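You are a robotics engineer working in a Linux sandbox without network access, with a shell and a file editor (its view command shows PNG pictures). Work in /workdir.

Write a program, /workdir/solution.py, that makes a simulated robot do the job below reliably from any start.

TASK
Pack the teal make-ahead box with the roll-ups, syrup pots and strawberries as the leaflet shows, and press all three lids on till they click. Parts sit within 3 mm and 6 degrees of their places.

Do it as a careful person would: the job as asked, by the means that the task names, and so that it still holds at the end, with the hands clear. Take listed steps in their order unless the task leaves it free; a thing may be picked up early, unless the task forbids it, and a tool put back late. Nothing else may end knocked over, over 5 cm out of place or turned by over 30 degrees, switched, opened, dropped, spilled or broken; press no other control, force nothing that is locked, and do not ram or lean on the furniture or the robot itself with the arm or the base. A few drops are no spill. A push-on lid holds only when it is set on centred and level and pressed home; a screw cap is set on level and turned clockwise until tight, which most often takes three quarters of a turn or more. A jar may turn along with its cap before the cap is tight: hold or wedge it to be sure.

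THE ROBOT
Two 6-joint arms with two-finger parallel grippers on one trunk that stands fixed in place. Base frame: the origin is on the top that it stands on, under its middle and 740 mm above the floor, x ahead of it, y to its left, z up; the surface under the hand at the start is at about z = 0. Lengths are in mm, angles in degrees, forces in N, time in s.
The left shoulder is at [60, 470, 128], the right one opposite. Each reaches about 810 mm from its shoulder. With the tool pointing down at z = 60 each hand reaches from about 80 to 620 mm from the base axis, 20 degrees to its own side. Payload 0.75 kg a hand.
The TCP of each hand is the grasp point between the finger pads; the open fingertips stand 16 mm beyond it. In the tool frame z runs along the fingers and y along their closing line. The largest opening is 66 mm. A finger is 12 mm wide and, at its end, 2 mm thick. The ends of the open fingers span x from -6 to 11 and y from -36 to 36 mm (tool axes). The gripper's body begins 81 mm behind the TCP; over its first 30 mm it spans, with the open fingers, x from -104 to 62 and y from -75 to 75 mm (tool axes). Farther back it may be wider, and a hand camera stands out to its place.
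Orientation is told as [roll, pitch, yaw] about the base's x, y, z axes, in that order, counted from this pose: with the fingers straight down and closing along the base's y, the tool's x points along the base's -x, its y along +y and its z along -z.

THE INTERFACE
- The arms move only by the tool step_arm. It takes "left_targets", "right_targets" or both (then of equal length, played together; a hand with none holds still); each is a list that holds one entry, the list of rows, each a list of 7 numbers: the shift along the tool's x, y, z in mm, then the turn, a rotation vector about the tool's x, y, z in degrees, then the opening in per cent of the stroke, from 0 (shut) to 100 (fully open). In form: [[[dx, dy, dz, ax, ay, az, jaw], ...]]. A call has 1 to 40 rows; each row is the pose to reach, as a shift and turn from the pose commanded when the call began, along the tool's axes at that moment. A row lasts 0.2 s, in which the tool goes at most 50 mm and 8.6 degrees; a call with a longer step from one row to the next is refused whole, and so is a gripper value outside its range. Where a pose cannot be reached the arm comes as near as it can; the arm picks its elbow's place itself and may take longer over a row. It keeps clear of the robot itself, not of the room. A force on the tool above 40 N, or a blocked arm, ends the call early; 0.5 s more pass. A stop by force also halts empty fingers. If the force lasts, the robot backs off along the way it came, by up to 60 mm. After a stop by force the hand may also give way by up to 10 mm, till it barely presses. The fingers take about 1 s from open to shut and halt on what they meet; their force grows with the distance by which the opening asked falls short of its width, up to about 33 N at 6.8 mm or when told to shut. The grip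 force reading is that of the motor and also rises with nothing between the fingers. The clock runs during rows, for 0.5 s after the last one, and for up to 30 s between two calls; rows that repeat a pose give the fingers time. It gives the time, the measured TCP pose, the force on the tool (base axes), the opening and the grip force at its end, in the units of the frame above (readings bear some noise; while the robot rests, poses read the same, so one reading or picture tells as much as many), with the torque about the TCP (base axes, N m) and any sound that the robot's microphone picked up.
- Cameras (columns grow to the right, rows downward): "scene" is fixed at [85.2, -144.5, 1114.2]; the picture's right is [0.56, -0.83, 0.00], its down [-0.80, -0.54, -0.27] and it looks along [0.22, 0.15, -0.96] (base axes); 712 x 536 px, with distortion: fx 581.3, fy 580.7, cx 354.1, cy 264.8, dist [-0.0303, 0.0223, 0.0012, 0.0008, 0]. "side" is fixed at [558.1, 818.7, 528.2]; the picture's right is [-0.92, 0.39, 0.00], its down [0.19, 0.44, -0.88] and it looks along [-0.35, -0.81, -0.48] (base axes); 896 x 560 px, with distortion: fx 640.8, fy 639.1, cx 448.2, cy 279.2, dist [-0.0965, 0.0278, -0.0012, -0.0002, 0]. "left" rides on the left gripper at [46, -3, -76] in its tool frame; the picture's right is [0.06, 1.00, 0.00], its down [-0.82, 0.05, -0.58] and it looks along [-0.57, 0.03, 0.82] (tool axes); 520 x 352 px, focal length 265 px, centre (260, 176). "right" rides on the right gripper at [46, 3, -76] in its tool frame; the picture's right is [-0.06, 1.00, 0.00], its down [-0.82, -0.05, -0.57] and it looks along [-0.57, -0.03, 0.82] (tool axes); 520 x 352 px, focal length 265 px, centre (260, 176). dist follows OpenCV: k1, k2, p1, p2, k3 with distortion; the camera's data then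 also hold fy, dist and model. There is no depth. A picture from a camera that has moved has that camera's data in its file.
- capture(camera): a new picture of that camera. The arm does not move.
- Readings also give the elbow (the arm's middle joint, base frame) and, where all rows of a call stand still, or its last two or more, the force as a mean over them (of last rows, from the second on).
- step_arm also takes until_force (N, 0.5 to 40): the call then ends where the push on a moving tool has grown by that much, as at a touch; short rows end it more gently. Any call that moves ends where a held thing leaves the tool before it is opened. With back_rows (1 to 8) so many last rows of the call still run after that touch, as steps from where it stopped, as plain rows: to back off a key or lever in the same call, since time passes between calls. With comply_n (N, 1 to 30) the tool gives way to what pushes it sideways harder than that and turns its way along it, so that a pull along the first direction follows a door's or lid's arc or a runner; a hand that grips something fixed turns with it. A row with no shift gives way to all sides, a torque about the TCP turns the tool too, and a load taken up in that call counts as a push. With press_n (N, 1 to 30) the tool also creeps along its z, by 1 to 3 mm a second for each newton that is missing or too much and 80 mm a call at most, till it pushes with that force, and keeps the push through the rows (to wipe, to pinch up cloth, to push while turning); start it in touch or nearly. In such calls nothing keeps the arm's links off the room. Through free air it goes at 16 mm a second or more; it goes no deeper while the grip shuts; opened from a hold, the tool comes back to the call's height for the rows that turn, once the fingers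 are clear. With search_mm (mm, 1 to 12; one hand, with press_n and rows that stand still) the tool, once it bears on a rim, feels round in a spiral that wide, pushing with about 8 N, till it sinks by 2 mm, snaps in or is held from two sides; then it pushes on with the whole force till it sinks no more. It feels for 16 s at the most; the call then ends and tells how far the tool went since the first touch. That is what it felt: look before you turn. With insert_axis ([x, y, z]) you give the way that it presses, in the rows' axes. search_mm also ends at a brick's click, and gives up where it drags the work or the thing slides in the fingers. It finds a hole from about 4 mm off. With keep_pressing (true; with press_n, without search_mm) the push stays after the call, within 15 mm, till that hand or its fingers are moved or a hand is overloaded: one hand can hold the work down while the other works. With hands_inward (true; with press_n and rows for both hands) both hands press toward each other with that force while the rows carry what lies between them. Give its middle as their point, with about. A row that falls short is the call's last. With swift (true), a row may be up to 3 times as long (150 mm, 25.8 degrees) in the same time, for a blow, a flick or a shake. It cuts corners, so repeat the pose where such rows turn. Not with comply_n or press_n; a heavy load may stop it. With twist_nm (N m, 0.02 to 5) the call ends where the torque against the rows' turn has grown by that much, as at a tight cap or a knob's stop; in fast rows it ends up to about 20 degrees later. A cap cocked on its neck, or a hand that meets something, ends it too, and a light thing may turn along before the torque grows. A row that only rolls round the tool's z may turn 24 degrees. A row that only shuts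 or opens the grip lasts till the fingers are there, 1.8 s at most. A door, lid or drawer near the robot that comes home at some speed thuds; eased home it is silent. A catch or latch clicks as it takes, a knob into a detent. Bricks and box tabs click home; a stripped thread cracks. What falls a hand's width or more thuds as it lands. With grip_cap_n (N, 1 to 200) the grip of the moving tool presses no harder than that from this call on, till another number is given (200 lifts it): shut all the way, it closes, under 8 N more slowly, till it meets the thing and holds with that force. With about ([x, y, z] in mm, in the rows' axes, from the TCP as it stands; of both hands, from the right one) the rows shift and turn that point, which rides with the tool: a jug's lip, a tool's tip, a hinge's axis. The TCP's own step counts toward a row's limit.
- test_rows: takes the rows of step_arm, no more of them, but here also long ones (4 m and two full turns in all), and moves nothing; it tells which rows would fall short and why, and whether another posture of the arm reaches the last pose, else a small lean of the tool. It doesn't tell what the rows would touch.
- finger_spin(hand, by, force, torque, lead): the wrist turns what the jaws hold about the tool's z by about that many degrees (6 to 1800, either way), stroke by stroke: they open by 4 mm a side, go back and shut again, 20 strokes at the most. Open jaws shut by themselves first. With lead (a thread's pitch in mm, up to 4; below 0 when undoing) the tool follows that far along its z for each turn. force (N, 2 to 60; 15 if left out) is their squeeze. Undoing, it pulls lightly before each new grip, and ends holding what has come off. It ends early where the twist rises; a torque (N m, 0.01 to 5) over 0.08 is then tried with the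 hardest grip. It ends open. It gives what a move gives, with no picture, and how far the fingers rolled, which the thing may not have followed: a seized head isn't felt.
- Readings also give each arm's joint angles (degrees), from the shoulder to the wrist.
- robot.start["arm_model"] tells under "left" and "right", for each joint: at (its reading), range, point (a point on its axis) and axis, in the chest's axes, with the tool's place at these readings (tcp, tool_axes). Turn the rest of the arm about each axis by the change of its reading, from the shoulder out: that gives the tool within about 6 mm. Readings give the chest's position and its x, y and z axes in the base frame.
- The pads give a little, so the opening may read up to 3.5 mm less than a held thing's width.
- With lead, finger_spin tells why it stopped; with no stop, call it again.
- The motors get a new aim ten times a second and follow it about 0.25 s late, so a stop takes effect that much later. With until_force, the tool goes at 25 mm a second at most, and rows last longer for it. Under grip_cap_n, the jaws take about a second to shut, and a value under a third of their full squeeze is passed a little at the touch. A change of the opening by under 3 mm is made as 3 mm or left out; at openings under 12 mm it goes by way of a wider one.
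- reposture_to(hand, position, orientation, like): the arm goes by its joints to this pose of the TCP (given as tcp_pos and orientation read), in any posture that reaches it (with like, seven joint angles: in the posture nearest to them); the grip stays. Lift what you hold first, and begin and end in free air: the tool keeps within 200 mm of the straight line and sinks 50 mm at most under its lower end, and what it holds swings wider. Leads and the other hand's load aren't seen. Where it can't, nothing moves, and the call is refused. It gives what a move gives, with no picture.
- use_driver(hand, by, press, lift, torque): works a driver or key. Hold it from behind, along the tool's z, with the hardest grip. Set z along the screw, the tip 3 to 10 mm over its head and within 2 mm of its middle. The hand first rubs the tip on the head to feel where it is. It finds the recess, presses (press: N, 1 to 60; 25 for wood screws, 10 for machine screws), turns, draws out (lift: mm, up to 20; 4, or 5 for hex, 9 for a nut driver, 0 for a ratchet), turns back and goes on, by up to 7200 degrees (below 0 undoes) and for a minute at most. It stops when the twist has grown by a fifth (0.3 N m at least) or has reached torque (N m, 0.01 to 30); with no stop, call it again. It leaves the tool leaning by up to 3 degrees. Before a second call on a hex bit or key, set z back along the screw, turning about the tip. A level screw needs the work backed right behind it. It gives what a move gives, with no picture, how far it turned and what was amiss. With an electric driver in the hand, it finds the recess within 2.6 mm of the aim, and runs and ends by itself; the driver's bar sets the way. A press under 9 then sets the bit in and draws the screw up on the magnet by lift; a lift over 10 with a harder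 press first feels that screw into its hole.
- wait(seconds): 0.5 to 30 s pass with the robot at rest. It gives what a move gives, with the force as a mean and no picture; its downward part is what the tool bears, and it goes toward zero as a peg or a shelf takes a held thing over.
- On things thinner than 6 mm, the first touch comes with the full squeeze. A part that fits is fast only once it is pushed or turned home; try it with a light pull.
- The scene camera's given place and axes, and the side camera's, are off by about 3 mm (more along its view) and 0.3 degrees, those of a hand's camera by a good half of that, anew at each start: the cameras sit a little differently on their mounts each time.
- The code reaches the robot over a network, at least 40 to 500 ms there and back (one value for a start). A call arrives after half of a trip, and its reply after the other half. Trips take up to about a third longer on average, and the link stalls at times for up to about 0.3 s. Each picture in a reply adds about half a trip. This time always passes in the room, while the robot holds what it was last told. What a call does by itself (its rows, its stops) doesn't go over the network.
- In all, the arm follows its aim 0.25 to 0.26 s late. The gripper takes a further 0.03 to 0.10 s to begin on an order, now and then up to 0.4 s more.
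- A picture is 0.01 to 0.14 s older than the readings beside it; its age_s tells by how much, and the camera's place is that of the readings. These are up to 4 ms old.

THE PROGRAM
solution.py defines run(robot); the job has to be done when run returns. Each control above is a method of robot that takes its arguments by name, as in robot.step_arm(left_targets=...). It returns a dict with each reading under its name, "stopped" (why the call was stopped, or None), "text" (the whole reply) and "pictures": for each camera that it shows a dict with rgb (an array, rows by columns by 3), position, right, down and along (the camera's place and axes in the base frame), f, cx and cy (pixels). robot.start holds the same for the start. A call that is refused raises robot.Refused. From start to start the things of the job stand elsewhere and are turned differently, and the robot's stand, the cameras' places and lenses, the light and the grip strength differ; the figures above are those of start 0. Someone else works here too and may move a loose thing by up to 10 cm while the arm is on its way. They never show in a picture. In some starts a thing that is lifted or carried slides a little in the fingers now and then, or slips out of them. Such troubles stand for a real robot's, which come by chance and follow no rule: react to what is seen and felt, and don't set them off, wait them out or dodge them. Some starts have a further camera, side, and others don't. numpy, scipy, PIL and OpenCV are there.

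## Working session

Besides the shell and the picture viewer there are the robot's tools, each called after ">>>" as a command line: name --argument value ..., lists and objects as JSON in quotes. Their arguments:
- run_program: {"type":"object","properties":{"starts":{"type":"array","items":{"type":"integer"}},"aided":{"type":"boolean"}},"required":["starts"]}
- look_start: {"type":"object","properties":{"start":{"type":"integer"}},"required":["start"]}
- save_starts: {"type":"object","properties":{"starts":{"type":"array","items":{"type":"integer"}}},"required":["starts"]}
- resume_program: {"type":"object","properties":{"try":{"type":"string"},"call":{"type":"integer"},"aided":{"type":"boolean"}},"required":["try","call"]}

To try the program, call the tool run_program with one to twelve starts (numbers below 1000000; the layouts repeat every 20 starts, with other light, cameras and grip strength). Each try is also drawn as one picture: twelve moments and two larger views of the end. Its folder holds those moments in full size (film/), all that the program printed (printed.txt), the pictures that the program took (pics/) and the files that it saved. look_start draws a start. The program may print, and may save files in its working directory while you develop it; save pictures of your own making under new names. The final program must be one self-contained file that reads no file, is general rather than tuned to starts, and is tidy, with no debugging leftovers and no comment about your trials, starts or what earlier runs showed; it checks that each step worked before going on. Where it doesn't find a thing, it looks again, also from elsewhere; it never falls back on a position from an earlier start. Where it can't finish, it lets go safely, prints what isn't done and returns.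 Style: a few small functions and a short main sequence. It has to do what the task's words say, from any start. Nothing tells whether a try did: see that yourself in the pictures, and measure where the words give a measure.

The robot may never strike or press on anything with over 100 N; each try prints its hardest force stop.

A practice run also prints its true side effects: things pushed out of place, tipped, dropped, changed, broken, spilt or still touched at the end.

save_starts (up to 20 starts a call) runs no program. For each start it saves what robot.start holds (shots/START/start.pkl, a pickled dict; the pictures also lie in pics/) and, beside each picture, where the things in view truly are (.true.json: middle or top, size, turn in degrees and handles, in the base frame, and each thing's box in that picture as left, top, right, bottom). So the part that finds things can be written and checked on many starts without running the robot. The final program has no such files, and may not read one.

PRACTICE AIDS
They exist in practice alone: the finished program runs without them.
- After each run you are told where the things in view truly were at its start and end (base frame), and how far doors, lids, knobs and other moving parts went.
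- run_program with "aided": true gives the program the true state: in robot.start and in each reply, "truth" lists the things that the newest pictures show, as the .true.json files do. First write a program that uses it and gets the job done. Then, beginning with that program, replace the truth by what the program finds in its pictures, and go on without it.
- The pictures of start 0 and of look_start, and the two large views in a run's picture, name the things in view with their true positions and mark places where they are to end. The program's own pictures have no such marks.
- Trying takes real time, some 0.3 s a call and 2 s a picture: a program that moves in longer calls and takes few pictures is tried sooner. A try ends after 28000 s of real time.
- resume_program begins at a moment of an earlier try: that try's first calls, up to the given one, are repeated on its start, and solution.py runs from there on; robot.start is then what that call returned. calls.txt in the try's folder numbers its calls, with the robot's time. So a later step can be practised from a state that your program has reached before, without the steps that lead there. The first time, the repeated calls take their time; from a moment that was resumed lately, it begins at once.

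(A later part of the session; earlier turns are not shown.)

```bash
cd /workdir && cat dev/src/f_room.py
```

```text
# ---------------------------------------------------------------- looking

Shot = namedtuple("Shot", "camera view hands")
Sighting = namedtuple("Sighting", "score sure place doubt")


def best_of(sightings):
    return max(sightings, key=lambda sighting: sighting.score)


class Thing(Link):
    def __init__(self, belief, kind):
        super().__init__(belief, level(300, 0, -100), np.zeros((6, 6)), vague=kind.vague)
        self.kind, self.known = kind, False
        self.slacks = []          # covariances of what may befall it unseen, the likeliest first
        self.rough = False        # only the scene camera has told its place
        self.origin = None        # where it was taken from
        self.hunches = []         # poses at which to try it when it is lost
        self.tried = []           # the tool poses in which a hand has come for it in vain

    def rest(self, place, doubt, parent=None):
        """Takes it to stand free at about this place in the room."""
        self.restart(inv(parent.place()) @ place if parent else place, doubt, parent)
        self.slacks = [self.kind.doubt(5, 0, 0)]
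        if self.kind is not BOX and not parent:
            self.slacks.append(self.kind.doubt(5, 4, 5))

    def lose(self):
        self.rest(self.place(), np.zeros((6, 6)))
        self.known = False

    def span_z(self):
        """The heights of its lowest and its highest point."""
        heights = carried(self.place(), np.vstack(self.kind.body.corners))[:, 2]
        return heights.min(), heights.max()

    def covers(self, place):
        """Whether a place lies within its bounds, seen from above."""
        return (abs((inv(self.place()) @ place)[:2, 3]) < self.kind.body.bounds[-1, :2]).all()

    def overlaps(self, place, other):
        """Whether at this place it would take up the same room as a thing that cannot bear it."""
        bearers = [TRAY] + [BOX, RACK] * (self.origin is not None) + [POT] * (self.kind is CAP)
        if self in other.ancestors() or other.kind in bearers and other.kind is not self.kind:
            return False
        T = inv(other.place()) @ place
        return other.kind.encloses(self.kind, T) or self.kind.encloses(other.kind, inv(T))

    def hold(self, arm, grip):
        """Takes it to be centred between the fingers, which have closed at about this grip."""
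        kind, pinch = self.kind, adjoint(grip @ pose(PAD) @ level(z=-self.kind.past))
        off = twist(inv(arm.place()) @ self.place() @ grip) * (1, 0, 1, 0, 1, 0)
        along, up, slide = (0.3, 1.5, 0) if kind.soft else (0.7, 0.7, 4.5)
        doubt = variances(along, 0.2, up, 0.4, 1, 0.3 if kind.squeeze > 10 else 1)
        self.restart(nudged(np.eye(4), off) @ inv(grip), pinch @ doubt @ pinch.T, arm)
        self.tried = []
        self.slacks = [pinch @ variances(slide, 0.3, 5.5, *np.multiply(kind.swing, k)) @ pinch.T for k in (1, 3)]

    def held(self):
        return isinstance(self.parent, Arm)

    def bears(self):
        return any(link.parent is self for link in self.belief.links)

    def shape(self):
        """Its shape, flattened if it is soft and between the fingers."""
        if not (self.kind.soft and self.held()):
            return self.kind.shape
        flat, turn = np.clip(self.parent.opening / self.kind.width, 0.7, 1), self.pose[:3, :3]
        return Shape([solid @ turn.T * (1, flat, flat ** -0.5) @ turn for solid in self.kind.solids])


class Room:
    """The robot, its cameras and the things round it."""

    def __init__(self, robot):
        self.robot, self.belief = robot, Belief()
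        self.arms = {side: Arm(robot, side, self.belief) for side in SHOULDERS}
        self.cameras = {side: Link(self.belief, arm.mount, variances(2, 2, 2.5, 0.25, 0.25, 0.25), arm)
                        for side, arm in self.arms.items()}
        self.cameras["scene"] = Link(self.belief, View(robot.start["pictures"]["scene"]).told_pose,
                                     variances(0, 0, 10, 0, 0, 0))
        self.things = [Thing(self.belief, kind) for kind in KINDS for _ in range(kind.count)]
        self.box = next(thing for thing in self.things if thing.kind is BOX)
        self.shots = {}           # the newest of each camera

    def other(self, arm):
        return next(other for other in self.arms.values() if other is not arm)

    def load(self, arm):
        return next((thing for thing in self.things if thing.parent is arm), None)

    def free_arms(self):
        return [arm for arm in self.arms.values() if not self.load(arm)]

    def clicked(self):
        return any(arm.clicked for arm in self.arms.values())

    def known(self, but=None):
        return [thing for thing in self.things if thing.known and thing is not but]

    def capture(self, name):
        view = View(self.robot.capture(camera=name)["pictures"][name])
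        if name in self.arms:
            self.arms[name].take_reading(view.told_pose @ inv(self.arms[name].mount))
        hands = [(arm, Shape(both_fingers(FINGER, arm.opening) + HAND, 100)) for arm in self.arms.values()]
        self.shots[name] = Shot(self.cameras[name], view, hands)
        return self.shots[name]

    def calibrate_mount(self, side):
        """The open fingers show how a hand's camera sits on its mount."""
        arm = self.arms[side]
        arm.set_jaw(STROKE)
        reading, shot = arm.read_pose, self.capture(side)
        arm.mount = inv(reading) @ shot.view.told_pose
        arm.take_reading(reading)
        fingers = Link(self.belief, np.eye(4), np.zeros((6, 6)), arm)
        T, _, doubt = self.belief.between(shot.camera, fingers)
        fit = match(shot.view, Shape(both_fingers(FINGER_OUTLINE, arm.opening)), [black], T, doubt)
        if fit and fit.share > 0.6:
            self.belief.update(shot.camera, fingers, fit)

    def calibrate_arm(self, arm):
        """Measures the box with a hand's camera; tells whether that agrees with what was believed of the arm."""
        shot, doubt = self.capture(arm.side), self.belief.doubt.copy()
        narrow = self.fit(shot, self.box)
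        arm.loosen(ARM_DOUBT)
        self.box.loosen(BOX.doubt(4, 0, 0))
        wide = self.fit(shot, self.box)
        agrees = not (narrow and wide) or wide.score < narrow.score + 0.13 and narrow.surprise < 20
        if agrees:
            self.belief.doubt = doubt
        seen = self.measure(shot, self.box)
        if seen is False:
            self.box.lose()
        return agrees and seen

    def fit(self, shot, thing, slack=0):
        back = inv(shot.camera.place())
        covers = [(other.kind.body, back @ other.place(), 0.7) for other in self.known(but=thing)]
        covers += [(shape, back @ arm.place(), 1.0) for arm, shape in shot.hands]
        T, _, doubt = self.belief.between(shot.camera, thing)
        return match(shot.view, thing.shape(), thing.kind.tints, T, doubt + slack, covers)

    def measure(self, shot, thing, slacks=()):
        """True if a thing is seen, False if it is plainly missing, else None.

        It is taken to have moved within the first slack if that fits clearly better,
        and within a later one only if nothing else fits.
        """
        best, taken = self.fit(shot, thing), 0
        if best is None:
            return None
        seen = max(best.share, best.score) > 0.5 and best.surprise < 20
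        for slack in slacks:
            fit = self.fit(shot, thing, slack)
            gain = fit and min(50, best.length / 3.3) * (fit.score - best.score) - (fit.surprise - best.surprise) / 2
            if fit and fit.share > 0.62 and fit.score > 0.5 and gain > 6:
                best, taken, seen = fit, slack, True
            if seen:
                break
        if not seen:
            return False if best.share < 0.35 and best.score < 0.5 else None
        thing.loosen(taken + thing.rough * thing.kind.doubt(30, 0, 0))
        thing.rough = False
        self.belief.update(shot.camera, thing, best)
        return True

    def align(self, shot, tray):
        """Corrects the place of a tray, whose rim is too unclear to correct the camera by."""
        fit = self.fit(shot, tray)
        if fit and fit.share > 0.8 and fit.length > 300 and fit.surprise < 7:
            tray.rest(upright(shot.camera.place() @ fit.pose, 0), TRAY.doubt(5, 0.4, 0.2))

    def look(self, name, *focus):
        """Measures what a camera sees and seeks the lost things in focus; tells what was seen."""
        shot, seen = self.capture(name), {}
        in_turn = sorted(self.known(), key=lambda t: (t is not self.box, t in focus[-1:], t not in focus))
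        for thing in in_turn if name in self.arms else ():
            if thing.kind is TRAY:
                self.align(shot, thing)
            else:
                seen[thing] = self.measure(shot, thing, thing.slacks if thing in focus else ())
        for thing in focus:
            if not thing.known:
                seen[thing] = self.seek(shot, thing)
        return seen

    def clearance(self, shape, T, but):
        """How near a shape at T comes to the things in the room."""
        gaps = [15]
        for thing in self.known(but):
            body, there = thing.kind.body, inv(thing.place()) @ T
            if but not in thing.ancestors():
                gaps += [body.gap(carried(there, shape.points)), shape.gap(carried(inv(there), body.points))]
        return min(gaps)

    def standing(self, kind, x, y, yaw):
        """The pose of a thing that stands here on the table, a tray or the box."""
        floor = TRAY_FLOOR * any(other.kind is TRAY and other.covers(level(x, y)) for other in self.known())
        if self.box.known and self.box.covers(level(x, y)):
            floor = 49 if kind is LID else 4
        return level(x, y, floor * (1.7 if kind is ROLL else 1) - kind.bottom, yaw)

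    def rivals(self, thing, place):
        return [other for other in self.known() if thing.overlaps(place, other)]

    def vacant(self, thing, place, score=1):
        """Whether a thing may be here; what was taken for the short divider may prove a part of the long one."""
        return all(thing.kind is LONG and other.kind is SHORT and other.origin is None and score > 0.62
                   for other in self.rivals(thing, place))

    def guesses(self, thing, eye, place):
        """The poses, with their covariances, in which a thing would look from the point eye as it does at this place.

        What has been carried may have fallen on top of what the box holds.
        """
        kind = thing.kind
        options = [(place, kind.doubt(5, 2.5 if kind is ROLL else 0.4, 0.2))]
        taken = any(other.kind is kind and other.covers(place) for other in self.known())
        if thing.origin is not None and self.box.known and self.box.bears() and not taken:
            ray = eye - carried(place, kind.shape.bounds.mean(0))
            heaps = [pose(ray * height / ray[2]) @ place for height in (16, 32, 48)]
            options += [(heap, kind.doubt(5, 5, 8)) for heap in heaps if self.box.covers(heap)]
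        return [(guess @ level(yaw=twin), doubt) for (guess, doubt), twin in product(options, kind.twins)
                if self.vacant(thing, guess @ level(yaw=twin))]

    def sight(self, shot, thing, guess, doubt):
        """How well a lost thing fits near a guess."""
        thing.rest(guess, doubt)
        fit = self.fit(shot, thing)
        if fit is None:
            return Sighting(0, False, guess, doubt)
        place = shot.camera.place() @ fit.pose
        place = place if doubt[3, 3] > 1 else upright(place, guess[2, 3])
        flaw = thing.kind.plate and 0.25 * dullness(shot.view, thing.kind.shape, fit.pose)
        share, score = fit.share - flaw, fit.score - flaw
        vacant = self.vacant(thing, place, score)
        return Sighting(score * vacant, vacant and max(share, score) > 0.55, place, doubt)

    def sightings(self, shot, thing):
        """The best fit of a lost thing at each hunch and at each likely place, the best of them first."""
        kind, camera, last = thing.kind, shot.camera.place(), thing.place()
        places = thing.hunches + [self.standing(kind, *place) for place in likely_places(shot.view, camera, kind)]
        groups = filter(None, (self.guesses(thing, camera[:3, 3], place) for place in places))
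        found = []
        for rank, group in enumerate(islice(groups, len(thing.hunches) + max(5, 18 // len(kind.twins)))):
            if thing is self.box and thing.origin is not None:
                group = [guess for guess in group if abs(wrap(heading(guess[0]) - heading(last))) <= 90]
            best = best_of(self.sight(shot, thing, *guess) for guess in group)
            slid = [best.place @ level(x) for x in (-39, -26, -13, 13, 26, 39) if kind.plate and best.score > 0.2]
            best = best_of([best, *(self.sight(shot, thing, place, best.doubt) for place in slid)])
            found.append(best._replace(score=best.score - 0.05 * min(rank, 3)))
        thing.rest(last, np.zeros((6, 6)))
        return sorted(found, key=lambda sighting: -sighting.score)

    def seek(self, shot, thing):
        """Takes a lost thing to be where it fits best, if it fits well enough."""
        best = next((sighting for sighting in self.sightings(shot, thing) if sighting.sure), None)
        if best is None:
            return False
        for other in self.rivals(thing, best.place):
            other.lose()
        thing.rest(best.place, best.doubt, self.box if self.box.known and self.box.covers(best.place) else None)
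        thing.known, thing.rough, thing.hunches = True, thing is not self.box, []
        if shot.camera.parent:
            self.measure(shot, thing)
        return True
```

```bash
cd /workdir && cat dev/src/c_parts.py dev/src/e_arm.py
```

```text
# ---------------------------------------------------------------- the parts
# A part's origin is the middle of its underside, a roll-up's is on its axis.
# The box's x points to its pot end.

SIGNS = (-1, 1)
TRAY_FLOOR = 4.3


def box_solids():
    solids = wall(rounded(114.8, 93, 6.8, [(-3.2, 0), (0, 3.2), (0, 55.2), (-0.8, 56), (-2.2, 56),
                                           (-3, 55.2), (-3, 0.5)]))
    ring = wall(rounded(21.65, 21.65, 21.65, [(0, 1), (0, 10.9), (-2.15, 10.9), (-2.15, 1)], 4))
    for s in SIGNS:
        solids += [block((17, 58), (s * y - 1.43, s * y + 1.43), (1, 13)) for y in (20.55, 73.55)]
        solids += [block((56.6, 59.4), (s * 19.4, s * 74.7), (1, 13.01))]
        solids += [block((8.1 + k * 2.6, 8.1 + k * 5.45), (s * 83.3, s * 91), (1, 42.5)) for k in SIGNS]
        solids += [block((106, 113), (s * 2.6, s * 5.45), (1, 42.5))]
        solids += [piece + (83.2, s * 47, 0) for piece in ring]
    return solids + [block((-112.3, 112.3), (-90.5, 90.5), (0.6, 3))]


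def divider_solids(half, ribs):
    plate = np.r_[block((4.7 - half, half - 4.7), (-2, 2), [0]), block((-half, half), (-2, 2), (4.7, 46))]
    return [plate] + [block((s * 2.6, s * 5.5), (-6, 6), (0.2, 38.5)) for s in SIGNS if ribs]


def rack_solids():
    solids = [block((-54, 54), (-86, 86), (0, 3)), block((-29.8, 29.8), (-1.8, 1.8), (1, 40))]
    for s in SIGNS:
        for k in SIGNS:
            solids += [block((s * 50.9, s * 53.9), (k * 12, k * 79), (1, 12))]
            solids += [block((s * 31.2, s * 36.9), (k * y - 1.85, k * y + 1.85), (1, 15))
                       for y in (10.5, 41.65, 48.6, 79.7)]
    return solids


def roll_solids():
    profile = [(10.7, -47.6), (12.8, -44.8), (12.8, 44.8), (10.7, 47.6)]
    return [lathe(profile)[:, [2, 0, 1]]]


def pot_solids():
    collar = rounded(21.4, 21.4, 21.4, [(0, 26.5), (0, 33), (-1.9, 33), (-1.9, 26.5)], 6)
    return [lathe([(18.3, 0), (19.4, 26.6)])] + wall(collar)


def berry_solids():
    profile = [(7.4, -18.5), (11.1, -17.5), (15.1, -12), (16.6, -5), (15.4, 2), (13.2, 9), (9.7, 16),
               (5.6, 22), (1.5, 23.6)]
    lying = level(-0.95, -0.3, 14.2, -9.3) @ pose(turn=(0, 24.2, 0))
    return [carried(lying, lathe(profile, 24)[:, [2, 0, 1]])]


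def handle_solids():
    return [np.vstack(rounded(34.8, 7.8, 2, [(0, 12), (0, 25.3), (-1.7, 27)], 2))]


def tray_solids():
    rim = [(-1, 0), (0, 3), (0, 9.5), (-1, 10.5), (-2.5, 10.5), (-3.5, 9.5), (-4, 0.2)]
    return wall(rounded(160, 155, 14, rim)) + [np.vstack(rounded(158, 153, 12, [(0, 0.1), (0, TRAY_FLOOR)]))]


def both_fingers(finger, opening):
    return [(np.array(finger) + (0, opening / 2, 0)) * (1, s, 1) for s in SIGNS]


PAD = (3, 0, 16)          # the middle of the fingertips, in the tool's frame
FINGER_OUTLINE = [(8.75, 0, 16), (-1.5, 0, 16), (23.2, 36.7, -60), (-29.85, 7.9, -62)]
FINGER = np.r_[block((-1.5, 8.75), (0, 1.5), [16]), block((-18, 18), (1, 18.5), [-24]),
               block((-28, 29), (2.5, 26), [-48]), block((-22, 22), (3, 26), [-78])]
HAND = [block((-22, 22), (-75, 75), (-105, -78.5)), block((-35, 25), (-30, 30), (-240, -100)),
        block((-104, -30), (-32, 32), (-150, -101))]
CAMERA = block((30, 70), (-24, 24), (-100, -62))
HAND_SKIN = Shape(HAND + [CAMERA], 25).points


@lru_cache
def hand_shape(opening):
    return Shape(both_fingers(FINGER, opening) + HAND + [CAMERA], 5)


def contrast(more, less, gain):
    """A tint that tells how much the colour channels 'more' outweigh the channels 'less'."""
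    def tint(colours):
        a, b = colours[..., more].mean(-1), colours[..., less].mean(-1)
        return gain * (a - b) / (a + b + 20)
    return tint


def teal(colours):
    return np.clip(contrast([1, 2], [0], 5)(colours), -0.1, 1)


def white(colours):
    return np.log(colours.min(-1) + 20)


def bright(colours):
    return 2 * white(colours)


def golden(colours):
    red, green, blue = np.moveaxis(colours, -1, 0)
    hue = (green - blue) / (abs(red - blue) + 3) + 0.3 * blue / (red + 5)
    return np.clip(np.minimum(WARM(colours), 7.5 * (hue - 0.45)), -0.3, 2)


def yellow(colours):
    red, green, blue = np.moveaxis(colours, -1, 0)
    return np.clip(4 * np.minimum(2 * green - red - blue, red - blue) / (green + 20), -0.1, 2.5)


def black(colours):
    return np.clip((110 - colours.max(-1)) / 50, 0, 1)


WARM, COOL, RED = contrast([0], [2], 2.5), contrast([2], [0], 4), contrast([0], [1], 2.5)
TEAL_RANGE = ((160, 200), (0.36, 2), (20, 999))
WHITE_RANGE = ((-99, 999), (-1, 0.36), (105, 999))
ROUND, HALVES = range(0, 360, 15), (0, 180)


@dataclass(eq=False)
class Kind:
    """A kind of thing: how it looks, and how it is held."""

    name: str
    count: int
    solids: list
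    tints: list               # functions of colour, one of which falls across its silhouette
    colours: list             # bounds of hue, saturation and value
    coloured: int = 1         # so many of the first solids show those colours
    rim: float = 0            # the radius of a round rim by which it is told sooner than by colour
    clear: tuple = ()         # further solids, which are milky and show no sure outline
    turns: tuple = HALVES     # the turns about z that leave it the same
    twins: tuple = (0,)       # the turns at which it looks much alike
    plate: bool = False       # it is a thin white plate, which any long bright edge resembles
    holds: tuple = ()         # x, y, z where the fingers may close on it, and the yaw of their closing line from y
    past: float = 0           # how far the fingertips go past that point
    peek: float = 0           # how far back the open hand has to stay for its camera to see the near end
    width: float = 0          # between the fingers
    squeeze: float = 200      # N
    leans: tuple = ((0, 0, 0),)  # how the tool may lean sideways and backward, and twist
    slants: tuple = ()        # further leans, good only for fishing it out of a corner
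    soft: bool = False        # it flattens in the grip
    vague: float = 0          # the share by which its size may seem to differ
    swing: tuple = (0.3, 2.5, 0.3)  # how far it is apt to turn between the fingers, in the tool's axes
    axes: tuple = (0, 2)      # those of its axes whose direction can be seen

    def __post_init__(self):
        self.shape = Shape(self.solids)
        self.body = Shape([*self.solids, *self.clear]) if self.clear else self.shape
        self.bottom, self.top = self.body.bounds[[0, -1], 2]

    def doubt(self, shift, rise, tilt):
        """A covariance of its pose, with a yaw that moves its ends about as far as the shift."""
        yaw = 0 if self.turns is ROUND else np.degrees(0.8 * shift / abs(self.shape.bounds[:, :2]).max())
        return variances(shift, shift, rise, tilt, tilt, yaw + 0.1)

    def grips(self, leans):
        """The poses in which the tool can hold it, apart from those that its symmetry gives."""
        spins = HALVES if len(self.turns) == 1 else [0]
        return [level(*hold) @ level(yaw=spin) @ pose(turn=lean) @ DOWN @ pose((-PAD[0], 0, self.past - PAD[2]))
                for hold, spin, lean in product(self.holds, spins, leans)]

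    def encloses(self, other, T):
        """Whether the middle of another kind of thing at T lies within its bounds."""
        middle, bounds = carried(T, other.shape.bounds.mean(0)), self.body.bounds
        return (abs(middle - bounds.mean(0)) < np.ptp(bounds, axis=0) / 2 + 2).all()

    def fills(self, opening):
        """Whether fingers that have shut to this opening hold it."""
        return max(1.5, self.width - 8) < opening < self.width + 3


TRAY = Kind("tray", 2, tray_solids(), [COOL], [((-99, 999), (-1, 0.35), (35, 999))], coloured=16, twins=(0, 90))
BOX = Kind("box", 1, box_solids(), [teal], [TEAL_RANGE], coloured=16, turns=(0,), twins=HALVES, vague=0.006,
           holds=[(-113.3, 0, 42, 90), (-14, 91.5, 42), (-14, -91.5, 42)], past=12, width=3, swing=(3, 3, 1))
LID = Kind("box lid", 1, handle_solids(), [teal], [TEAL_RANGE],
           clear=[block((-118.5, 118.5), (-96.5, 96.5), (0, 12))],
           holds=[(0, 0, 21)], past=4, width=15.6, leans=[(0, lean, 0) for lean in (0, -14, 14)])
RACK = Kind("rack", 1, rack_solids(), [WARM], [((17, 31), (0.5, 2), (90, 999))],
            holds=[(0, 0, 30)], past=10, width=3.6)
LONG = Kind("long divider", 1, divider_solids(88.5, True), [white], [WHITE_RANGE], plate=True,
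            holds=[(0, 0, 32)], past=6, width=12, leans=[(0, lean, 0) for lean in (0, -20, 20)])
SHORT = Kind("short divider", 1, divider_solids(50, False), [white], [WHITE_RANGE], plate=True,
             holds=[(0, 0, 37)], past=10, width=4, leans=[(0, lean, 0) for lean in (0, -20, 20)])
ROLL = Kind("roll-up", 4, roll_solids(), [golden], [((27, 40), (0.56, 2), (40, 999))], axes=(0,),
            holds=[(0, 0, 0), (-9, 0, 1.5), (9, 0, 1.5)], past=5, peek=13, width=25.6, squeeze=1.5, soft=True,
            vague=0.015, leans=[(lean, 0, 0) for lean in (0, -11, 11, -17, 17)])
CAP = Kind("pot lid", 2, [lathe([(24.1, 0), (24.1, 10.5)])], [yellow], [((39, 62), (0.52, 2), (60, 999))],
           turns=ROUND, axes=(2,), holds=[(0, 0, 6)], past=3.5, width=48, squeeze=8,
           leans=[(0, lean, 0) for lean in (0, 12, 24)])
BERRY = Kind("strawberry", 2, berry_solids(), [RED], [((-15, 12), (0.5, 2), (30, 999))],
             turns=(0,), twins=range(0, 360, 30), axes=(0,),
             holds=[(0, 0, 11.2, 90)], past=6.5, width=43, squeeze=5, swing=(1, 0, 1), vague=0.025,
             leans=[(0, lean, 0) for lean in (0, -10, 10)],
             slants=list(product((0, -12, 12), (0, -12, 12), (0, -20, 20))))
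POT = Kind("syrup pot", 2, pot_solids(), [contrast([0], [1], 5), bright],
           [((8, 29), (0.25, 2), (40, 999)), WHITE_RANGE],     # glare may turn the syrup white
           rim=20, turns=ROUND, axes=(2,), holds=[(0, 0, 29.5)], past=7, width=42, squeeze=8,
           leans=[(0, lean, 0) for lean in (0, -12)])
KINDS = [TRAY, BOX, LID, RACK, ROLL, CAP, BERRY, LONG, SHORT, POT]


# ---------------------------------------------------------------- the arms

SHOULDERS = {"left": (60, 470, 128), "right": (60, -470, 128)}
JOINTS = [((0, 0, 0), 2), ((0, 0, 0), 1), ((59.55, 0, 300), 1),
          ((0, 0, 200), 2), ((0, 0, 100), 1), ((0, 0, 104.8), 2)]
MASSES = [(0.8, (0, 0, 0)), (0.8, (20, 0, 210)), (0.32, (0, 0, 105)),
          (0.41, (0, 0, 50)), (0.12, (0, 0, 45)), (0.8, (10, 0, 0))]
SAG = np.array([0, 0.14, 0.13, 0.4, 0.4, 0])    # degrees for each N m
WRIST = 199.8             # from the wrist's middle to the TCP
REACH = 604               # from the shoulder to the wrist's middle
STROKE = 66
ARM_DOUBT = variances(1.5, 1.5, 1.5, 3, 2, 2.5, 0.05, 0.08, 0.2, 2, 1.5, 1.8)


class Setback(Exception):
    """A step went wrong and may be tried again."""


class Stuck(Exception):
    """The job cannot go on."""


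def joint_frames(side, angles):
    """The frames of the six joints, and last that of the tool."""
    frames = [pose(SHOULDERS[side])]
    for angle, (offset, axis) in zip(angles, JOINTS):
        frames.append(frames[-1] @ pose(offset, np.eye(3)[axis] * angle))
    return frames[1:] + [frames[-1] @ pose((0, 0, 95))]


def wrist_of(side, tool):
    return tool[:3, 3] - WRIST * tool[:3, 2] - SHOULDERS[side]


def joint_angles(side, tool):
    wrist = wrist_of(side, tool)
    upper, fore, crank = np.hypot(59.55, 300), 300, np.arctan2(59.55, 300)
    bend = np.arccos(np.clip((wrist @ wrist - upper ** 2 - fore ** 2) / (2 * upper * fore), -1, 1))
    waist = np.arctan2(wrist[1], wrist[0])
    shoulder = (np.arctan2(norm(wrist[:2]), wrist[2]) - crank
                - np.arctan2(fore * np.sin(bend), upper + fore * np.cos(bend)))
    forearm = Rotation.from_euler("ZY", [waist, shoulder + bend + crank]).as_matrix()
    hand = Rotation.from_matrix(forearm.T @ tool[:3, :3]).as_euler("ZYZ")
    return np.degrees([waist, shoulder, bend + crank, *hand])


def gravity_torques(frames):
    centres = np.array([carried(frame, centre) for frame, (_, centre) in zip(frames, MASSES)])
    weights = np.outer([mass for mass, _ in MASSES], (0, 0, -9.81e-3))
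    return np.array([frames[j][:3, axis] @ np.cross(centres[j:] - frames[j][:3, 3], weights[j:]).sum(0)
                     for j, (_, axis) in enumerate(JOINTS)])


class Arm(Link):
    """An arm whose link is its tool's true pose.

    Its errors are six joint offsets, three joints' sag under gravity and its base's shift.
    It commands each joint ahead of its goal by what friction will hold back.
    """

    def __init__(self, robot, side, belief):
        self.robot, self.side = robot, side
        self.errors = np.r_[np.zeros(6), -0.06, -0.08, -0.2, np.zeros(3)]
        super().__init__(belief, None, ARM_DOUBT)
        self.read(robot.start)
        self.mount = inv(self.read_pose) @ View(robot.start["pictures"][side]).told_pose
        self.aim, self.jaw, self.clicked = self.read_pose, STROKE, False
        self.way = np.zeros(6)                      # how each joint turned last, from -1 to 1
        self.friction = np.array([0.1, 0.25, 0.42, 0.16, 0.22, 0.18])
        self.lag_doubt = np.array([variances(1, s) for s in (0.04, 0.25, 0.15, 0.05, 0.06, 0.05)])

    def read(self, reply):
        turn = Rotation.from_euler("xyz", reply[self.side + "_orientation"], degrees=True)
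        self.opening = reply[self.side + "_opening"]
        self.take_reading(pose(reply[self.side + "_tcp_pos"], turn.as_rotvec(degrees=True)) @ DOWN)

    def take_reading(self, tool):
        self.read_pose, self.angles = tool, joint_angles(self.side, tool)
        self.torques = gravity_torques(joint_frames(self.side, self.angles))
        self.correct(0)

    def bias(self, torques):
        return self.errors[:6] + np.r_[0, self.errors[6:9], 0, 0] * torques

    def correct(self, step):
        self.errors = self.errors + step
        self.frames = joint_frames(self.side, self.angles + self.bias(self.torques))
        self.pose = pose(self.errors[9:]) @ self.frames[-1]

    def own_slopes(self):
        back = inv(self.frames[-1])
        turns = np.array([adjoint(back @ frame)[:, 3 + axis]
                          for frame, (_, axis) in zip(self.frames, JOINTS)]).T
        return np.c_[turns, (turns * self.torques)[:, 1:4], adjoint(back)[:, :3]]

    def readings_for(self, tool):
        """The joint readings at which the tool truly has this pose, and the torques there."""
        angles = joint_angles(self.side, pose(-self.errors[9:]) @ tool)
        torques = gravity_torques(joint_frames(self.side, angles))
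        return angles - self.bias(torques), torques

    def strain(self, tool):
        """Grows as a pose comes nearer to the arm's limits, the trunk or a side wall; 1 is too near."""
        angles = self.readings_for(tool)[0]
        frames, shoulder = joint_frames(self.side, angles), SHOULDERS[self.side]
        knuckles = carried(frames[-1], block((-28, 28), (-58, 58), [-50]))
        limits = [(norm(wrist_of(self.side, tool)) - 400) / 200,
                  (170 - norm((knuckles - shoulder)[:, :2], axis=1).min()) / 66,
                  (105 - norm(carried(tool, HAND_SKIN)[:, :2], axis=1).min()) / 50,
                  (abs(carried(frames[1], (0, 0, 300))[1]) - abs(shoulder[1])) / 110,
                  (abs(angles[0]) - 60) / 60, (angles[4] - 60) / 62, abs(angles[3]) / 150, abs(angles[5]) / 168]
        return norm(np.maximum(limits, 0), 12)

    def within_reach(self, tool):
        wrist = wrist_of(self.side, tool)
        return pose(wrist * min(0, REACH / norm(wrist) - 1)) @ tool

    def lead(self, torques):
        return self.way * (self.friction + [0, 0.07 * abs(torques[1]), 0, 0, 0, 0]) - SAG * torques

    def learn_lag(self, travel):
        """After a free move: corrects the friction and what the robot is taken to aim at."""
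        aimed = joint_angles(self.side, self.aim)
        for j, miss in enumerate(aimed - self.angles - self.lead(self.torques)):
            doubt, slopes = self.lag_doubt[j], np.array([1, self.way[j]])
            doubt[0, 0] += 0.12 ** 2 + (0.12 * min(travel / 200, 1)) ** 2 + 25 * (abs(miss) > 1.2)
            gain = doubt @ slopes / (slopes @ doubt @ slopes + 0.2 ** 2)
            doubt -= np.outer(gain, slopes @ doubt)
            aimed[j] -= gain[0] * miss
            self.friction[j] += gain[1] * miss
        self.aim = joint_frames(self.side, aimed)[-1]

    def route(self, goals, pace):
        """Tool poses through the goals, with the wrist swinging round the shoulder and rolling the way it can."""
        here, poses = self.pose, []
        for goal in goals:
            spin = wrap(heading(goal) - heading(here))
            a, b = joint_angles(self.side, here), joint_angles(self.side, goal)
            spin += 360 * np.round(((b[0] - b[5]) - (a[0] - a[5]) - spin) / 360)
            lean = twist(inv(level(yaw=spin) @ here) @ goal)[3:]
            shift = goal[:3, 3] - here[:3, 3]
            first, last = (complex(*wrist_of(self.side, T)[:2]) for T in (here, goal))
            n = int(max(norm(shift) / pace, (abs(spin) + norm(lean)) / 6)) + 1
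            for part in np.arange(1, n + 1) / n:
                between = level(yaw=spin * part) @ here @ pose(turn=lean * part)
                between[2, 3] = here[2, 3] + shift[2] * part
                wrist = first ** (1 - part) * last ** part
                between[:2, 3] += (wrist.real, wrist.imag) - wrist_of(self.side, between)[:2]
                poses.append(between)
            here = goal
        return poses

    def send(self, aims, **options):
        """Commands these poses one after the other, in as many calls as it takes."""
        steps, aims = [], [self.within_reach(aim) for aim in aims]
        for last, aim in zip([self.aim] + aims, aims):
            step = twist(inv(last) @ aim)
            n = int(max(norm(step[:3]) / 48, norm(step[3:]) / 8.3)) + 1
            steps += [nudged(last, step * k / n) for k in range(1, n + 1)]
        for k in range(0, len(steps), 40):
            rows = [[*twist(inv(self.aim) @ aim).tolist(), 100 * self.jaw / STROKE] for aim in steps[k:k + 40]]
            try:
                reply = self.robot.step_arm(**{self.side + "_targets": [rows]}, **options)
            except self.robot.Refused as reason:
                raise Setback(reason) from reason
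            self.read(reply)
            self.clicked |= any(word in str(reply.get("heard")) for word in ("snap", "click"))
            self.aim = self.read_pose if reply["stopped"] else steps[k:k + 40][-1]
            if reply["stopped"]:
                self.lag_doubt[:, 0, 0] += 1
                raise Setback(reply["stopped"])

    def move(self, *goals, pace=30, touch=False, **options):
        """Takes the tool through these true poses; with touch, it may be held up on the way."""
        start, last, aims = self.pose, self.angles, []
        for tool in self.route(goals, pace):
            angles, torques = self.readings_for(tool)
            self.way, last = np.clip(self.way + (angles - last) / 0.1, -1, 1), angles
            aims.append(joint_frames(self.side, angles + self.lead(torques))[-1])
        self.send(aims + aims[-1:], **options)
        travel = norm(twist(inv(start) @ self.pose) * (1, 1, 1, 2, 2, 2))
        self.loosen(variances(*[0.02] * 6, 0, 0, 0, 0.1, 0.1, 0.1) * travel / 100)
        if not touch:
            self.learn_lag(travel)

    def miss(self, goal):
        return self.pose[:3, 3] - goal[:3, 3]

    def steer(self, goal):
        """After a move in touch: makes up for a sideways miss in the moves to come."""
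        self.aim = pose(0.7 * np.clip(self.miss(goal), -4, 4) * (1, 1, 0)) @ self.aim

    def settle(self, goal):
        """Creeps through free air to within a millimetre of a pose."""
        for _ in range(3):
            if norm(self.miss(goal) * (1, 1, 0.5)) > 1:
                self.move(goal, pace=3)

    def travel(self, goal, height=100, **options):
        """Goes to a pose, crossing the table no lower than this height."""
        z = max(height, min(self.pose[2, 3], goal[2, 3]))
        self.move(*[raised(T, z - T[2, 3]) for T in (self.pose, goal) if T[2, 3] < z - 3], goal, **options)
        if norm(self.miss(goal)) > 6:
            self.move(goal, **options)
        if norm(self.miss(goal)) > 10:
            raise Setback(f"the {self.side} hand falls short")

    def draw_back(self, distance):
        """Backs out of a contact along the tool's axis, and finds out what the robot then aims at."""
        self.send([self.aim @ pose((0, 0, -distance * part / 6)) for part in (1, 2, 3, 4, 5, 6, 6)])
        self.way[1:3] = -1
        self.learn_lag(300)

    def set_jaw(self, jaw, **options):
        self.jaw = float(np.clip(jaw, 0, STROKE))
        self.send([self.aim] * 2, **options)

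    def viewpoint(self, target, yaw, slant, distance):
        """The tool pose whose camera looks at a point along the heading yaw, slant off the plumb line."""
        camera = level(*target, yaw) @ pose(turn=(0, -slant, 0)) @ pose((0, 0, distance))
        return camera @ pose(turn=(0, 23, 0)) @ DOWN @ pose(-self.mount[:3, 3])

    def overview(self, target, swerve=0, slant=30, distance=320):
        """An easy viewpoint on a point, about this far round from the line from the shoulder, and off side walls."""
        x, y, _ = np.subtract(target, SHOULDERS[self.side])
        yaws = np.degrees(np.arctan2(y, x)) + swerve + np.array([0, -30, 30, -70, 70, -110, 110])
        return min((self.viewpoint(target, yaw, slant, distance) for yaw in yaws),
                   key=lambda tool: (abs(carried(tool, HAND_SKIN)[:, 1]).max() > 575, max(self.strain(tool), 0.8)))

    def park(self):
        out = np.sign(SHOULDERS[self.side][1])
        self.travel(level(250, 490 * out, 250, -50 * out) @ DOWN)
```

```bash
cd /workdir && cat dev/rollx.py && cat dev/final.py && python3 dev/rollx.py 2>&1 | tail -30; ls runs | tail -15
```

```text
"""rollx.py RUNS: roll's miss along the tool's x: believed at release, believed at the check, and true"""
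import sys; a=sys.argv[1:]; sys.argv=['x']; exec(open('/workdir/dev/lv.py').read().split("if __name__")[0])
import re
rows=[]
for pat in a:
  for f in sorted(glob.glob(f'/workdir/runs/{pat}*/log.pkl')):
    run=f.split('/')[-2]; tr=open(f.replace('log.pkl','trace.txt')).read(); log=loadlog(run); L={l['n']:l for l in log if l['kind']=='look'}
    for seg in tr.split('-- fill ')[1:]:
        if not seg.startswith('roll-up') or '-- insert' not in seg or '-- let_go' not in seg: continue
        seg=seg[seg.index('-- insert'):]; pre,post=seg.split('-- let_go',1)
        if 'PRINT' in pre or 'CHECK' not in post or 'PRINT' in post.split('CHECK')[0]: continue
        side=pre.split()[3]; n0=int(re.findall(r'LOOK (\d+)',pre)[-1]); n1=int(re.findall(r'LOOK (\d+)',post.split('CHECK')[0])[-1])
        def rel(l,near=None):
            B=inv([t for t in l['things'] if t[0]=='box'][0][1]); R=[(B@t[1],t[2]) for t in l['things'] if t[0]=='roll-up']
            T=next(T for T,s in R if s) if near is None else min((T for T,s in R),key=lambda T:apart(T,near))
            return T,(B@[t for t in l['things'] if t[0]=='rack'][0][1])[0,3],B
        T0,r0,B=rel(L[n0]); T1,r1,_=rel(L[n1],T0); tool=B@L[n0]['arms'][side][0]; s=np.sign(tool[0,0])
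        def tru(l):
            b=[t for t in l['truth'] or [] if t['name']=='make-ahead box']
            if not b: return np.nan
            B=inv(level(*b[0]['centre'],b[0]['yaw'])); P=[carried(B,t['centre']) for t in l['truth'] if t['name']=='french toast roll-up']
            return min(P,key=lambda p:norm(p[:2]-T0[:2,3]))[0]+54.3
        i=next(k for k,l in enumerate(log) if l is L[n0]); j=next(k for k in range(i,len(log)) if log[k]['kind']=='move' and log[k]['r'][side+'_opening']>L[n0]['arms'][side][1]+4)
        mv=[l for l in log[i:j+1] if l['kind']=='move']; P0=L[n0]['arms'][side][0]
        last=mv[-2]['pose'] if len(mv)>1 else P0
        d1=(B@last)[0,3]-(B@P0)[0,3]; d2=(B@mv[-1]['pose'])[0,3]-(B@last)[0,3]
        tilt=np.degrees(np.arcsin(T0[2,0]))*np.sign(T0[0,0])*s
        rows.append([round(T0[1,3]/26.1),side=='left',s,s*(T0[0,3]+54.3),s*d1,s*d2,s*(T1[0,3]+54.3),s*tru(L[n0]),s*tru(L[n1]),s*(r1+54.3),tilt,T0[2,3]-20.5-0])
R=np.array(rows,float); np.save('/workdir/w/rollx.npy',R)
print('seat left s | believed before, settle, open, believed after, true before, true after, rack, tilt, z')
for key in sorted({tuple(r[:3]) for r in R}):
    m=(R[:,:3]==key).all(1); print(np.array(key).astype(int),m.sum(),np.nanmean(R[m,3:],0),np.nanstd(R[m,3:],0))
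print('all',np.nanmean(R[:,3:],0),np.nanstd(R[:,3:],0))
pred=R[:,3]+R[:,4]; print('predicted at release',pred.mean(),pred.std(),'after-pred',(R[:,6]-pred).mean(),(R[:,6]-pred).std())
print(np.corrcoef(np.c_[R[:,6]-pred,R[:,5],R[:,10],R[:,11]].T)[0])
"""final.py RUNPREFIX...: true and believed misses of the loose parts in the box's frame, just before the box lid is fetched"""
import sys; a=sys.argv[1:]; sys.argv=['x']; exec(open('/workdir/dev/lv.py').read().split("if __name__")[0])
import re
G={'rack':('roll-up rack',[(-54.3,0)]),'roll-up':('french toast roll-up',[(-54.3,y) for y in (64.15,-64.15,26.1,-26.1)]),'syrup pot':('syrup pot',[(82.8,47),(82.8,-47)]),'strawberry':('garnish strawberry',[(36.1,47),(36.1,-47)]),
   'long divider':('long divider',[(8,0)]),'short divider':('short divider',[(60.7,0)])}
R={}
for pat in a:
  for f in sorted(glob.glob(f'/workdir/runs/{pat}*/log.pkl')):
    run=f.split('/')[-2]; tr=open(f.replace('log.pkl','trace.txt')).read()
    if '-- fill box lid' not in tr: continue
    n=int(re.findall(r'LOOK (\d+)',tr[:tr.index('-- fill box lid')])[-1]); L=looks(run); line=''
    for k,(name,gs) in G.items():
        for g in gs:
            P=[]
            for m in range(n-4 if k=='strawberry' else n-25,n+12):
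                T=L[m]['truth'] if m in L else None
                b=[t for t in T or [] if t['name']=='make-ahead box']
                if b:
                    B=inv(level(*b[0]['centre'],b[0]['yaw'])); P+=[p[:2]-g for t in T if t['name']==name for p in [carried(B,t['centre'])] if norm(p[:2]-g)<8]
            th=L[n]['things']; B=inv([t for t in th if t[0]=='box'][0][1]); q=[p[:2]-g for t in th if t[0]==k for p in [(B@t[1])[:3,3]] if norm(p[:2]-g)<8]
            if P and q:
                R.setdefault((k,g),[]).append([*np.mean(P,0),*q[0]])
                if k in('rack','roll-up','strawberry'): line+=' %s(%.1f %.1f|%.1f %.1f)'%(k[0:2],*np.mean(P,0),*q[0])
    print(run[:3]+run[9:],line)
for k,v in R.items():
    v=np.array(v); e=norm(v[:,:2],axis=1); print(k,len(v),'true',v[:,:2].mean(0),v[:,:2].std(0),'believed',v[:,2:].mean(0),v[:,2:].std(0),'diff sd',(v[:,:2]-v[:,2:]).std(0),'max %.1f'%e.max())
seat left s | believed before, settle, open, believed after, true before, true after, rack, tilt, z
Traceback (most recent call last):
  File "/workdir/dev/rollx.py", line 33, in <module>
    print('all',np.nanmean(R[:,3:],0),np.nanstd(R[:,3:],0))
                           ~^^^^^^
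IndexError: too many indices for array: array is 1-dimensional, but 2 were indexed
043_start97
043_start98
043_start99
044_start106
044_start107
044_start108
044_start109
044_start110
044_start111
044_start112
044_start113
044_start114
044_start115
044_start117
044_start97
```

```bash
cd /workdir && cat dev/src/d_belief.py dev/dbg.py; cat dev/score.py
```

```text
# ---------------------------------------------------------------- what is where

class Belief:
    """A Kalman filter over the poses of cameras and things and the errors of the arms."""

    def __init__(self):
        self.links, self.doubt = [], np.zeros((0, 0))

    def add(self, link, doubt):
        self.links.append(link)
        self.doubt = block_diag(self.doubt, doubt)
        return slice(len(self.doubt) - len(doubt), len(self.doubt))

    def between(self, camera, thing):
        """The thing's pose in the camera, its slopes in the filter's state, and its covariance."""
        place = thing.place()
        J = thing.slopes(place) - camera.slopes(place)
        T = inv(camera.place()) @ place
        shake = adjoint(inv(T)) @ variances(0.2, 0.2, 0.3, 0.05, 0.05, 0.05) @ adjoint(inv(T)).T
        misfit = variances(*[norm(T[:3, 3]) / 1200] * 3, 0.1, 0.1, 0.1)
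        misfit[:3, :3] += np.outer(inv(T)[:3, 3], inv(T)[:3, 3]) * thing.vague ** 2
        return T, J, J @ self.doubt @ J.T + shake + misfit

    def update(self, camera, thing, fit):
        so_far = np.zeros(len(self.doubt))
        for _ in range(3):
            T, J, spread = self.between(camera, thing)
            gain = self.doubt @ J.T @ inv(np.eye(6) + fit.information @ spread)
            total = gain @ (fit.information @ (twist(inv(T) @ fit.pose) + J @ so_far) + fit.pull)
            for link in self.links:
                link.correct((total - so_far)[link.span])
            so_far = total
        self.doubt -= gain @ fit.information @ J @ self.doubt
        self.doubt = (self.doubt + self.doubt.T) / 2


class Link:
    """A frame with an uncertain pose, fixed in the room or riding on a parent link."""

    def __init__(self, belief, T, doubt, parent=None, vague=0):
        self.belief, self.pose, self.parent, self.vague = belief, T, parent, vague
        self.span = belief.add(self, doubt)

    def place(self):
        return self.parent.place() @ self.pose if self.parent else self.pose

    def ancestors(self):
        return [self.parent, *self.parent.ancestors()] if self.parent else []

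    def own_slopes(self):
        return np.eye(6)

    def slopes(self, frame):
        """How a frame that rides on this link moves with the filter's state."""
        J = self.parent.slopes(frame) if self.parent else np.zeros((6, len(self.belief.doubt)))
        J[:, self.span] = adjoint(inv(frame) @ self.place()) @ self.own_slopes()
        return J

    def correct(self, step):
        self.pose = nudged(self.pose, step)

    def loosen(self, doubt):
        self.belief.doubt[self.span, self.span] += doubt

    def restart(self, T, doubt, parent=None):
        self.pose, self.parent = T, parent
        self.belief.doubt[self.span] = self.belief.doubt[:, self.span] = 0
        self.loosen(doubt)


# ================================================================ development only
import os, pickle, time, builtins, traceback
np.set_printoptions(precision=2, suppress=True, linewidth=200)
NAMES = {'make-ahead box': BOX, 'long divider': LONG, 'short divider': SHORT, 'roll-up rack': RACK, 'french toast roll-up': ROLL,
         'syrup pot': POT, 'syrup pot lid': CAP, 'garnish strawberry': BERRY, 'make-ahead box lid': LID}
DBG = dict(n=0, log=[], fits=[], truth=None, room=None, calls=0, reply=None)
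LOGF = open(os.environ.get('TRACE', 'trace.txt'), 'w')
def say(*a, **k): builtins.print(*a, file=LOGF, **k); LOGF.flush()
def print(*a): builtins.print(*a); say('\nPRINT', *a)
def truth_of(r):
    t = r.get('truth')
    return None if t is None else (t['things'] if isinstance(t, dict) else t)
def true_pose(t):
    k = NAMES[t['name']]
    return level(t['centre'][0], t['centre'][1], t['centre'][2] - (k.top + k.bottom) / 2, t['yaw'])
def show(T): return '(%.1f %.1f %.1f | %.1f tilt %.1f)' % (*T[:3, 3], heading(T), np.degrees(np.arccos(min(1, abs(T[2, 2])))))
def packed(r):
    r = dict(r); r['pictures'] = {n: {**p, 'rgb': cv2.imencode('.png', p['rgb'][:, :, ::-1])[1]} for n, p in r.get('pictures', {}).items()}
    return r
class Spy:
    def __init__(s, r): s.r = r; s.Refused = r.Refused; s.start = r.start; DBG['log'].append(dict(kind='start', r=packed(r.start)))
    def step_arm(s, **k):
        DBG['calls'] += 1; DBG['reply'] = r = s.r.step_arm(**k); DBG['log'].append(dict(kind='step', k=k, r=packed(r))); return r
    def capture(s, camera):
        DBG['calls'] += 1; r = s.r.capture(camera=camera); DBG['truth'] = truth_of(r); q = packed(r); DBG['pic'] = q['pictures'][camera]
        DBG['log'].append(dict(kind='capture', camera=camera, r=q)); return r
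_send = Arm.send
def send(self, aims, **o):
    try: _send(self, aims, **o)
    finally:
        r = DBG['reply']; s = self.side
        extra = [l for l in r['text'].split('\n') if l and not l.startswith(('left_', 'right_', 'chest', 'clock', 'stops so far', 'left joints', 'right joints'))]
        say(f"\n  #{DBG['calls']} t={r['clock']:.0f} {s[0]} {show(self.pose)} o{self.opening} F{r[s + '_contact_force']} g{r[s + '_grasp_force']}", o or '', r['stopped'] or '', extra or '', end='')
        DBG['log'].append(dict(kind='move', side=s, r={k: v for k, v in r.items() if k not in ('pictures', 'truth')}, aim=self.aim, way=self.way.copy(), pose=self.pose))
Arm.send = send
_move = Arm.move
def move(self, *goals, **o):
    _move(self, *goals, **o); say(' miss', self.miss(goals[-1]).round(1), end=''); DBG['log'][-1]['goal'] = goals[-1]; DBG['log'][-1]['opt'] = o
Arm.move = move
_measure = Room.measure
_fit = Room.fit
def fit(self, *a):
    f = _fit(self, *a); DBG.setdefault('each', []).append(f); return f
Room.fit = fit
def measure(self, shot, thing, slacks=()):
    DBG['each'] = []; before = thing.place(); ok = _measure(self, shot, thing, slacks)
    each = ' '.join('-' if f is None else '%.2f/%.2f/%.0f' % (f.share, f.score, f.surprise) for f in DBG['each'])
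    if ok is not None or slacks or DBG['each'][0]: DBG['fits'].append((thing, ok, twist(inv(before) @ thing.place()), each if slacks or not ok else ''))
    return ok
Room.measure = measure
def record(self, name):
    cam = self.cameras[name]
    jpg = DBG['pic']['rgb']
    DBG['log'].append(dict(kind='look', n=DBG['n'], name=name, png=jpg, pic={k: v for k, v in DBG['pic'].items() if k != 'rgb'}, cam=cam.place(), truth=DBG['truth'],
                           things=[(t.kind.name, t.place(), t.parent.side if isinstance(t.parent, Arm) else None, {f[0]: f[1] for f in DBG['fits']}.get(t)) for t in self.known()],
                           arms={s: (a.place(), a.opening, a.angles, a.errors, self.cameras[s].pose) for s, a in self.arms.items()}))
_look = Room.look
def look(self, name, *a, **k):
    DBG['fits'] = []; t0 = time.process_time(); lost = [t for t in a if not t.known]; out = _look(self, name, *a, **k); DBG['n'] += 1
    cam = self.cameras[name]; txt = []
    for thing, ok, d, focus in DBG['fits']:
        s = f"{thing.kind.name}{'' if ok else ' NO' if ok is not None else ' ??'}" + (f' <{focus}>' if focus else '')
        if abs(d).max() > 1.2: s += ' d' + str(d.round(1))
        c = [true_pose(t) for t in DBG['truth'] or [] if NAMES.get(t['name']) is thing.kind]
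        if c and ok:
            P = thing.place(); T = min(c, key=lambda T: norm(T[:3, 3] - P[:3, 3])); e = P[:3, 3] - T[:3, 3]
            y = 0 if thing.kind.turns is ROUND else wrap(heading(P) - heading(T), 360 / len(thing.kind.turns))
            if abs(e).max() > 3 or abs(y) > 2.5: s += ' ERR(%.1f %.1f %.1f|%.1f)' % (*e, y)
        if s != thing.kind.name: txt.append(s)
    txt += [f"SOUGHT {t.kind.name} {show(t.place()) if t.known else 'MISSING'}" for t in lost]
    say(f"\nLOOK {DBG['n']} #{DBG['calls']} {name} {time.process_time() - t0:.1f}s:", '; '.join(txt), end='')
    record(self, name)
    return out
Room.look = look
_cal = Room.calibrate_arm
def cal(self, arm):
    DBG['fits'] = []; scores = []; f0 = Room.fit
    def spy(s, *a): f = f0(s, *a); scores.append('-' if f is None else '%.2f/%.2f/%.0f' % (f.share, f.score, f.surprise)); return f
    Room.fit = spy
    try: ok = _cal(self, arm)
    finally: Room.fit = f0
    DBG['n'] += 1; say(f"\nLOOK {DBG['n']} #{DBG['calls']} {arm.side} 0s: CAL <{ok} {' '.join(scores)}>", end=''); record(self, arm.side)
    return ok
Room.calibrate_arm = cal
def _wrap(name):
    f = globals()[name]
    def g(*a, **k):
        say(f"\n-- {name}", *[x.kind.name for x in a if isinstance(x, (Seat, Thing))], *[x.side for x in a if isinstance(x, Arm)], end='')
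        return f(*a, **k)
    globals()[name] = g
for _n in ('fill', 'approach', 'grasp', 'shift', 'carry', 'insert', 'let_go', 'press', 'recover'): _wrap(_n)
_lower = lower
def lower(room, arm, seat, turn, height):
    _lower(room, arm, seat, turn, height); say(' OFF', seat.offset().round(1), end='')
_filled = Seat.filled
def filled(self, margin=0):
    ok = _filled(self, margin)
    if margin and ok: return ok
    say(f"\nCHECK {self.kind.name} {ok} offset {self.offset()} tries {self.tries} rel {twist(inv(self.place()) @ self.thing.place()).round(1)}", end='')
    B = [true_pose(t) for t in DBG['truth'] or [] if t['name'] == 'make-ahead box']
    c = [t for t in DBG['truth'] or [] if NAMES.get(t['name']) is self.kind]
    if B and c and self.base and self.tries:
        t = min(c, key=lambda t: norm(t['centre'] - self.thing.place()[:3, 3])); say(' TRUE in box', show(inv(B[0]) @ true_pose(t)), t['tilt'], end='')
    return ok
Seat.filled = filled
_run = run
def run(robot):
    try: _run(Spy(robot))
    except Exception: print(traceback.format_exc())
    finally: pickle.dump(DBG['log'], open(os.environ.get('LOG', 'log.pkl'), 'wb'))
"""score.py RUNPREFIX: end errors of the parts in the box's frame, from the last truth of an aided run"""
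import sys; a=sys.argv[1:]; sys.argv=['x']; exec(open('/workdir/dev/lv.py').read().split("if __name__")[0])
G={'long divider':[(8,0,90)],'short divider':[(60.7,0,0)],'roll-up rack':[(-54.3,0,0)],'french toast roll-up':[(-54.3,y,0) for y in (64.15,-64.15,26.1,-26.1)],'syrup pot':[(82.8,47,None),(82.8,-47,None)],
   'syrup pot lid':[(82.8,47,None),(82.8,-47,None)],'garnish strawberry':[(36.1,47,90),(36.1,-47,90)],'make-ahead box lid':[(0,0,0)]}
for pat in a:
  for f in sorted(glob.glob(f'/workdir/runs/{pat}*/log.pkl')):
    run=f.split('/')[-2]; L=[l for l in looks(run).values() if l['truth'] and any(t['name']=='make-ahead box' for t in l['truth'])]
    if not L: continue
    l=max(L[-6:],key=lambda l:len(l['truth'])); b=[t for t in l['truth'] if t['name']=='make-ahead box'][0]; B=inv(level(*b['centre'],b['yaw'])); s=''
    for n,gs in G.items():
        s+=' '+n.split()[-1][:5]+':'
        for t in l['truth']:
            if t['name']==n:
                p=carried(B,t['centre']); g=min(gs,key=lambda g:norm(p[:2]-g[:2])); e=norm(p[:2]-g[:2]); y=0 if g[2] is None else wrap(t['yaw']-b['yaw']-g[2],180)
                s+=' %.1f'%e+('/%.0f°'%y if abs(y)>3.5 else '')+('!' if e>2.7 or abs(y)>5.5 else '')
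    print(run,s)
```

```bash
cd /workdir && time python3 dev/rollx.py 043 044 2>&1 | tail -30
```

```text
seat left s | believed before, settle, open, believed after, true before, true after, rack, tilt, z
[-2  1 -1] 23 [ 0.65 -0.05 -0.01  1.12  0.96  1.05  1.17  0.15  2.82] [0.8  0.65 0.73 0.8  0.86 0.92 0.71 0.22 0.83]
[-1  1 -1] 23 [ 0.46 -0.11  0.25  0.41  0.05  0.09  0.78  0.16  3.18] [0.76 0.74 0.39 0.66 0.91 0.82 0.74 0.2  0.75]
[ 1  1 -1] 22 [ 0.4  -0.16  0.18  0.29 -0.   -0.23  0.75  0.18  3.24] [0.78 0.54 0.48 0.79 0.97 1.01 0.84 0.12 0.44]
[ 2  1 -1] 19 [0.29 0.04 0.31 0.73 0.22 0.38 1.18 0.02 2.92] [0.8  0.31 0.65 0.95 1.02 1.15 0.72 0.23 0.77]
[ 3  1 -1] 4 [-0.15 -0.19 -0.27 -0.51 -0.52 -1.02  0.8   0.13  2.5 ] [0.84 1.32 0.17 1.24 0.8  1.32 0.51 0.15 0.45]
all [ 0.43 -0.08  0.16  0.59  0.28  0.27  0.95  0.13  3.02] [0.81 0.65 0.58 0.91 1.02 1.13 0.77 0.2  0.73]
predicted at release 0.3512793879515009 0.6568432483571475 after-pred 0.23432252921117563 0.6351173449828263
[ 1.    0.4  -0.1   0.05]
real	0m3.152s
user	0m2.693s
sys	0m0.520s
```

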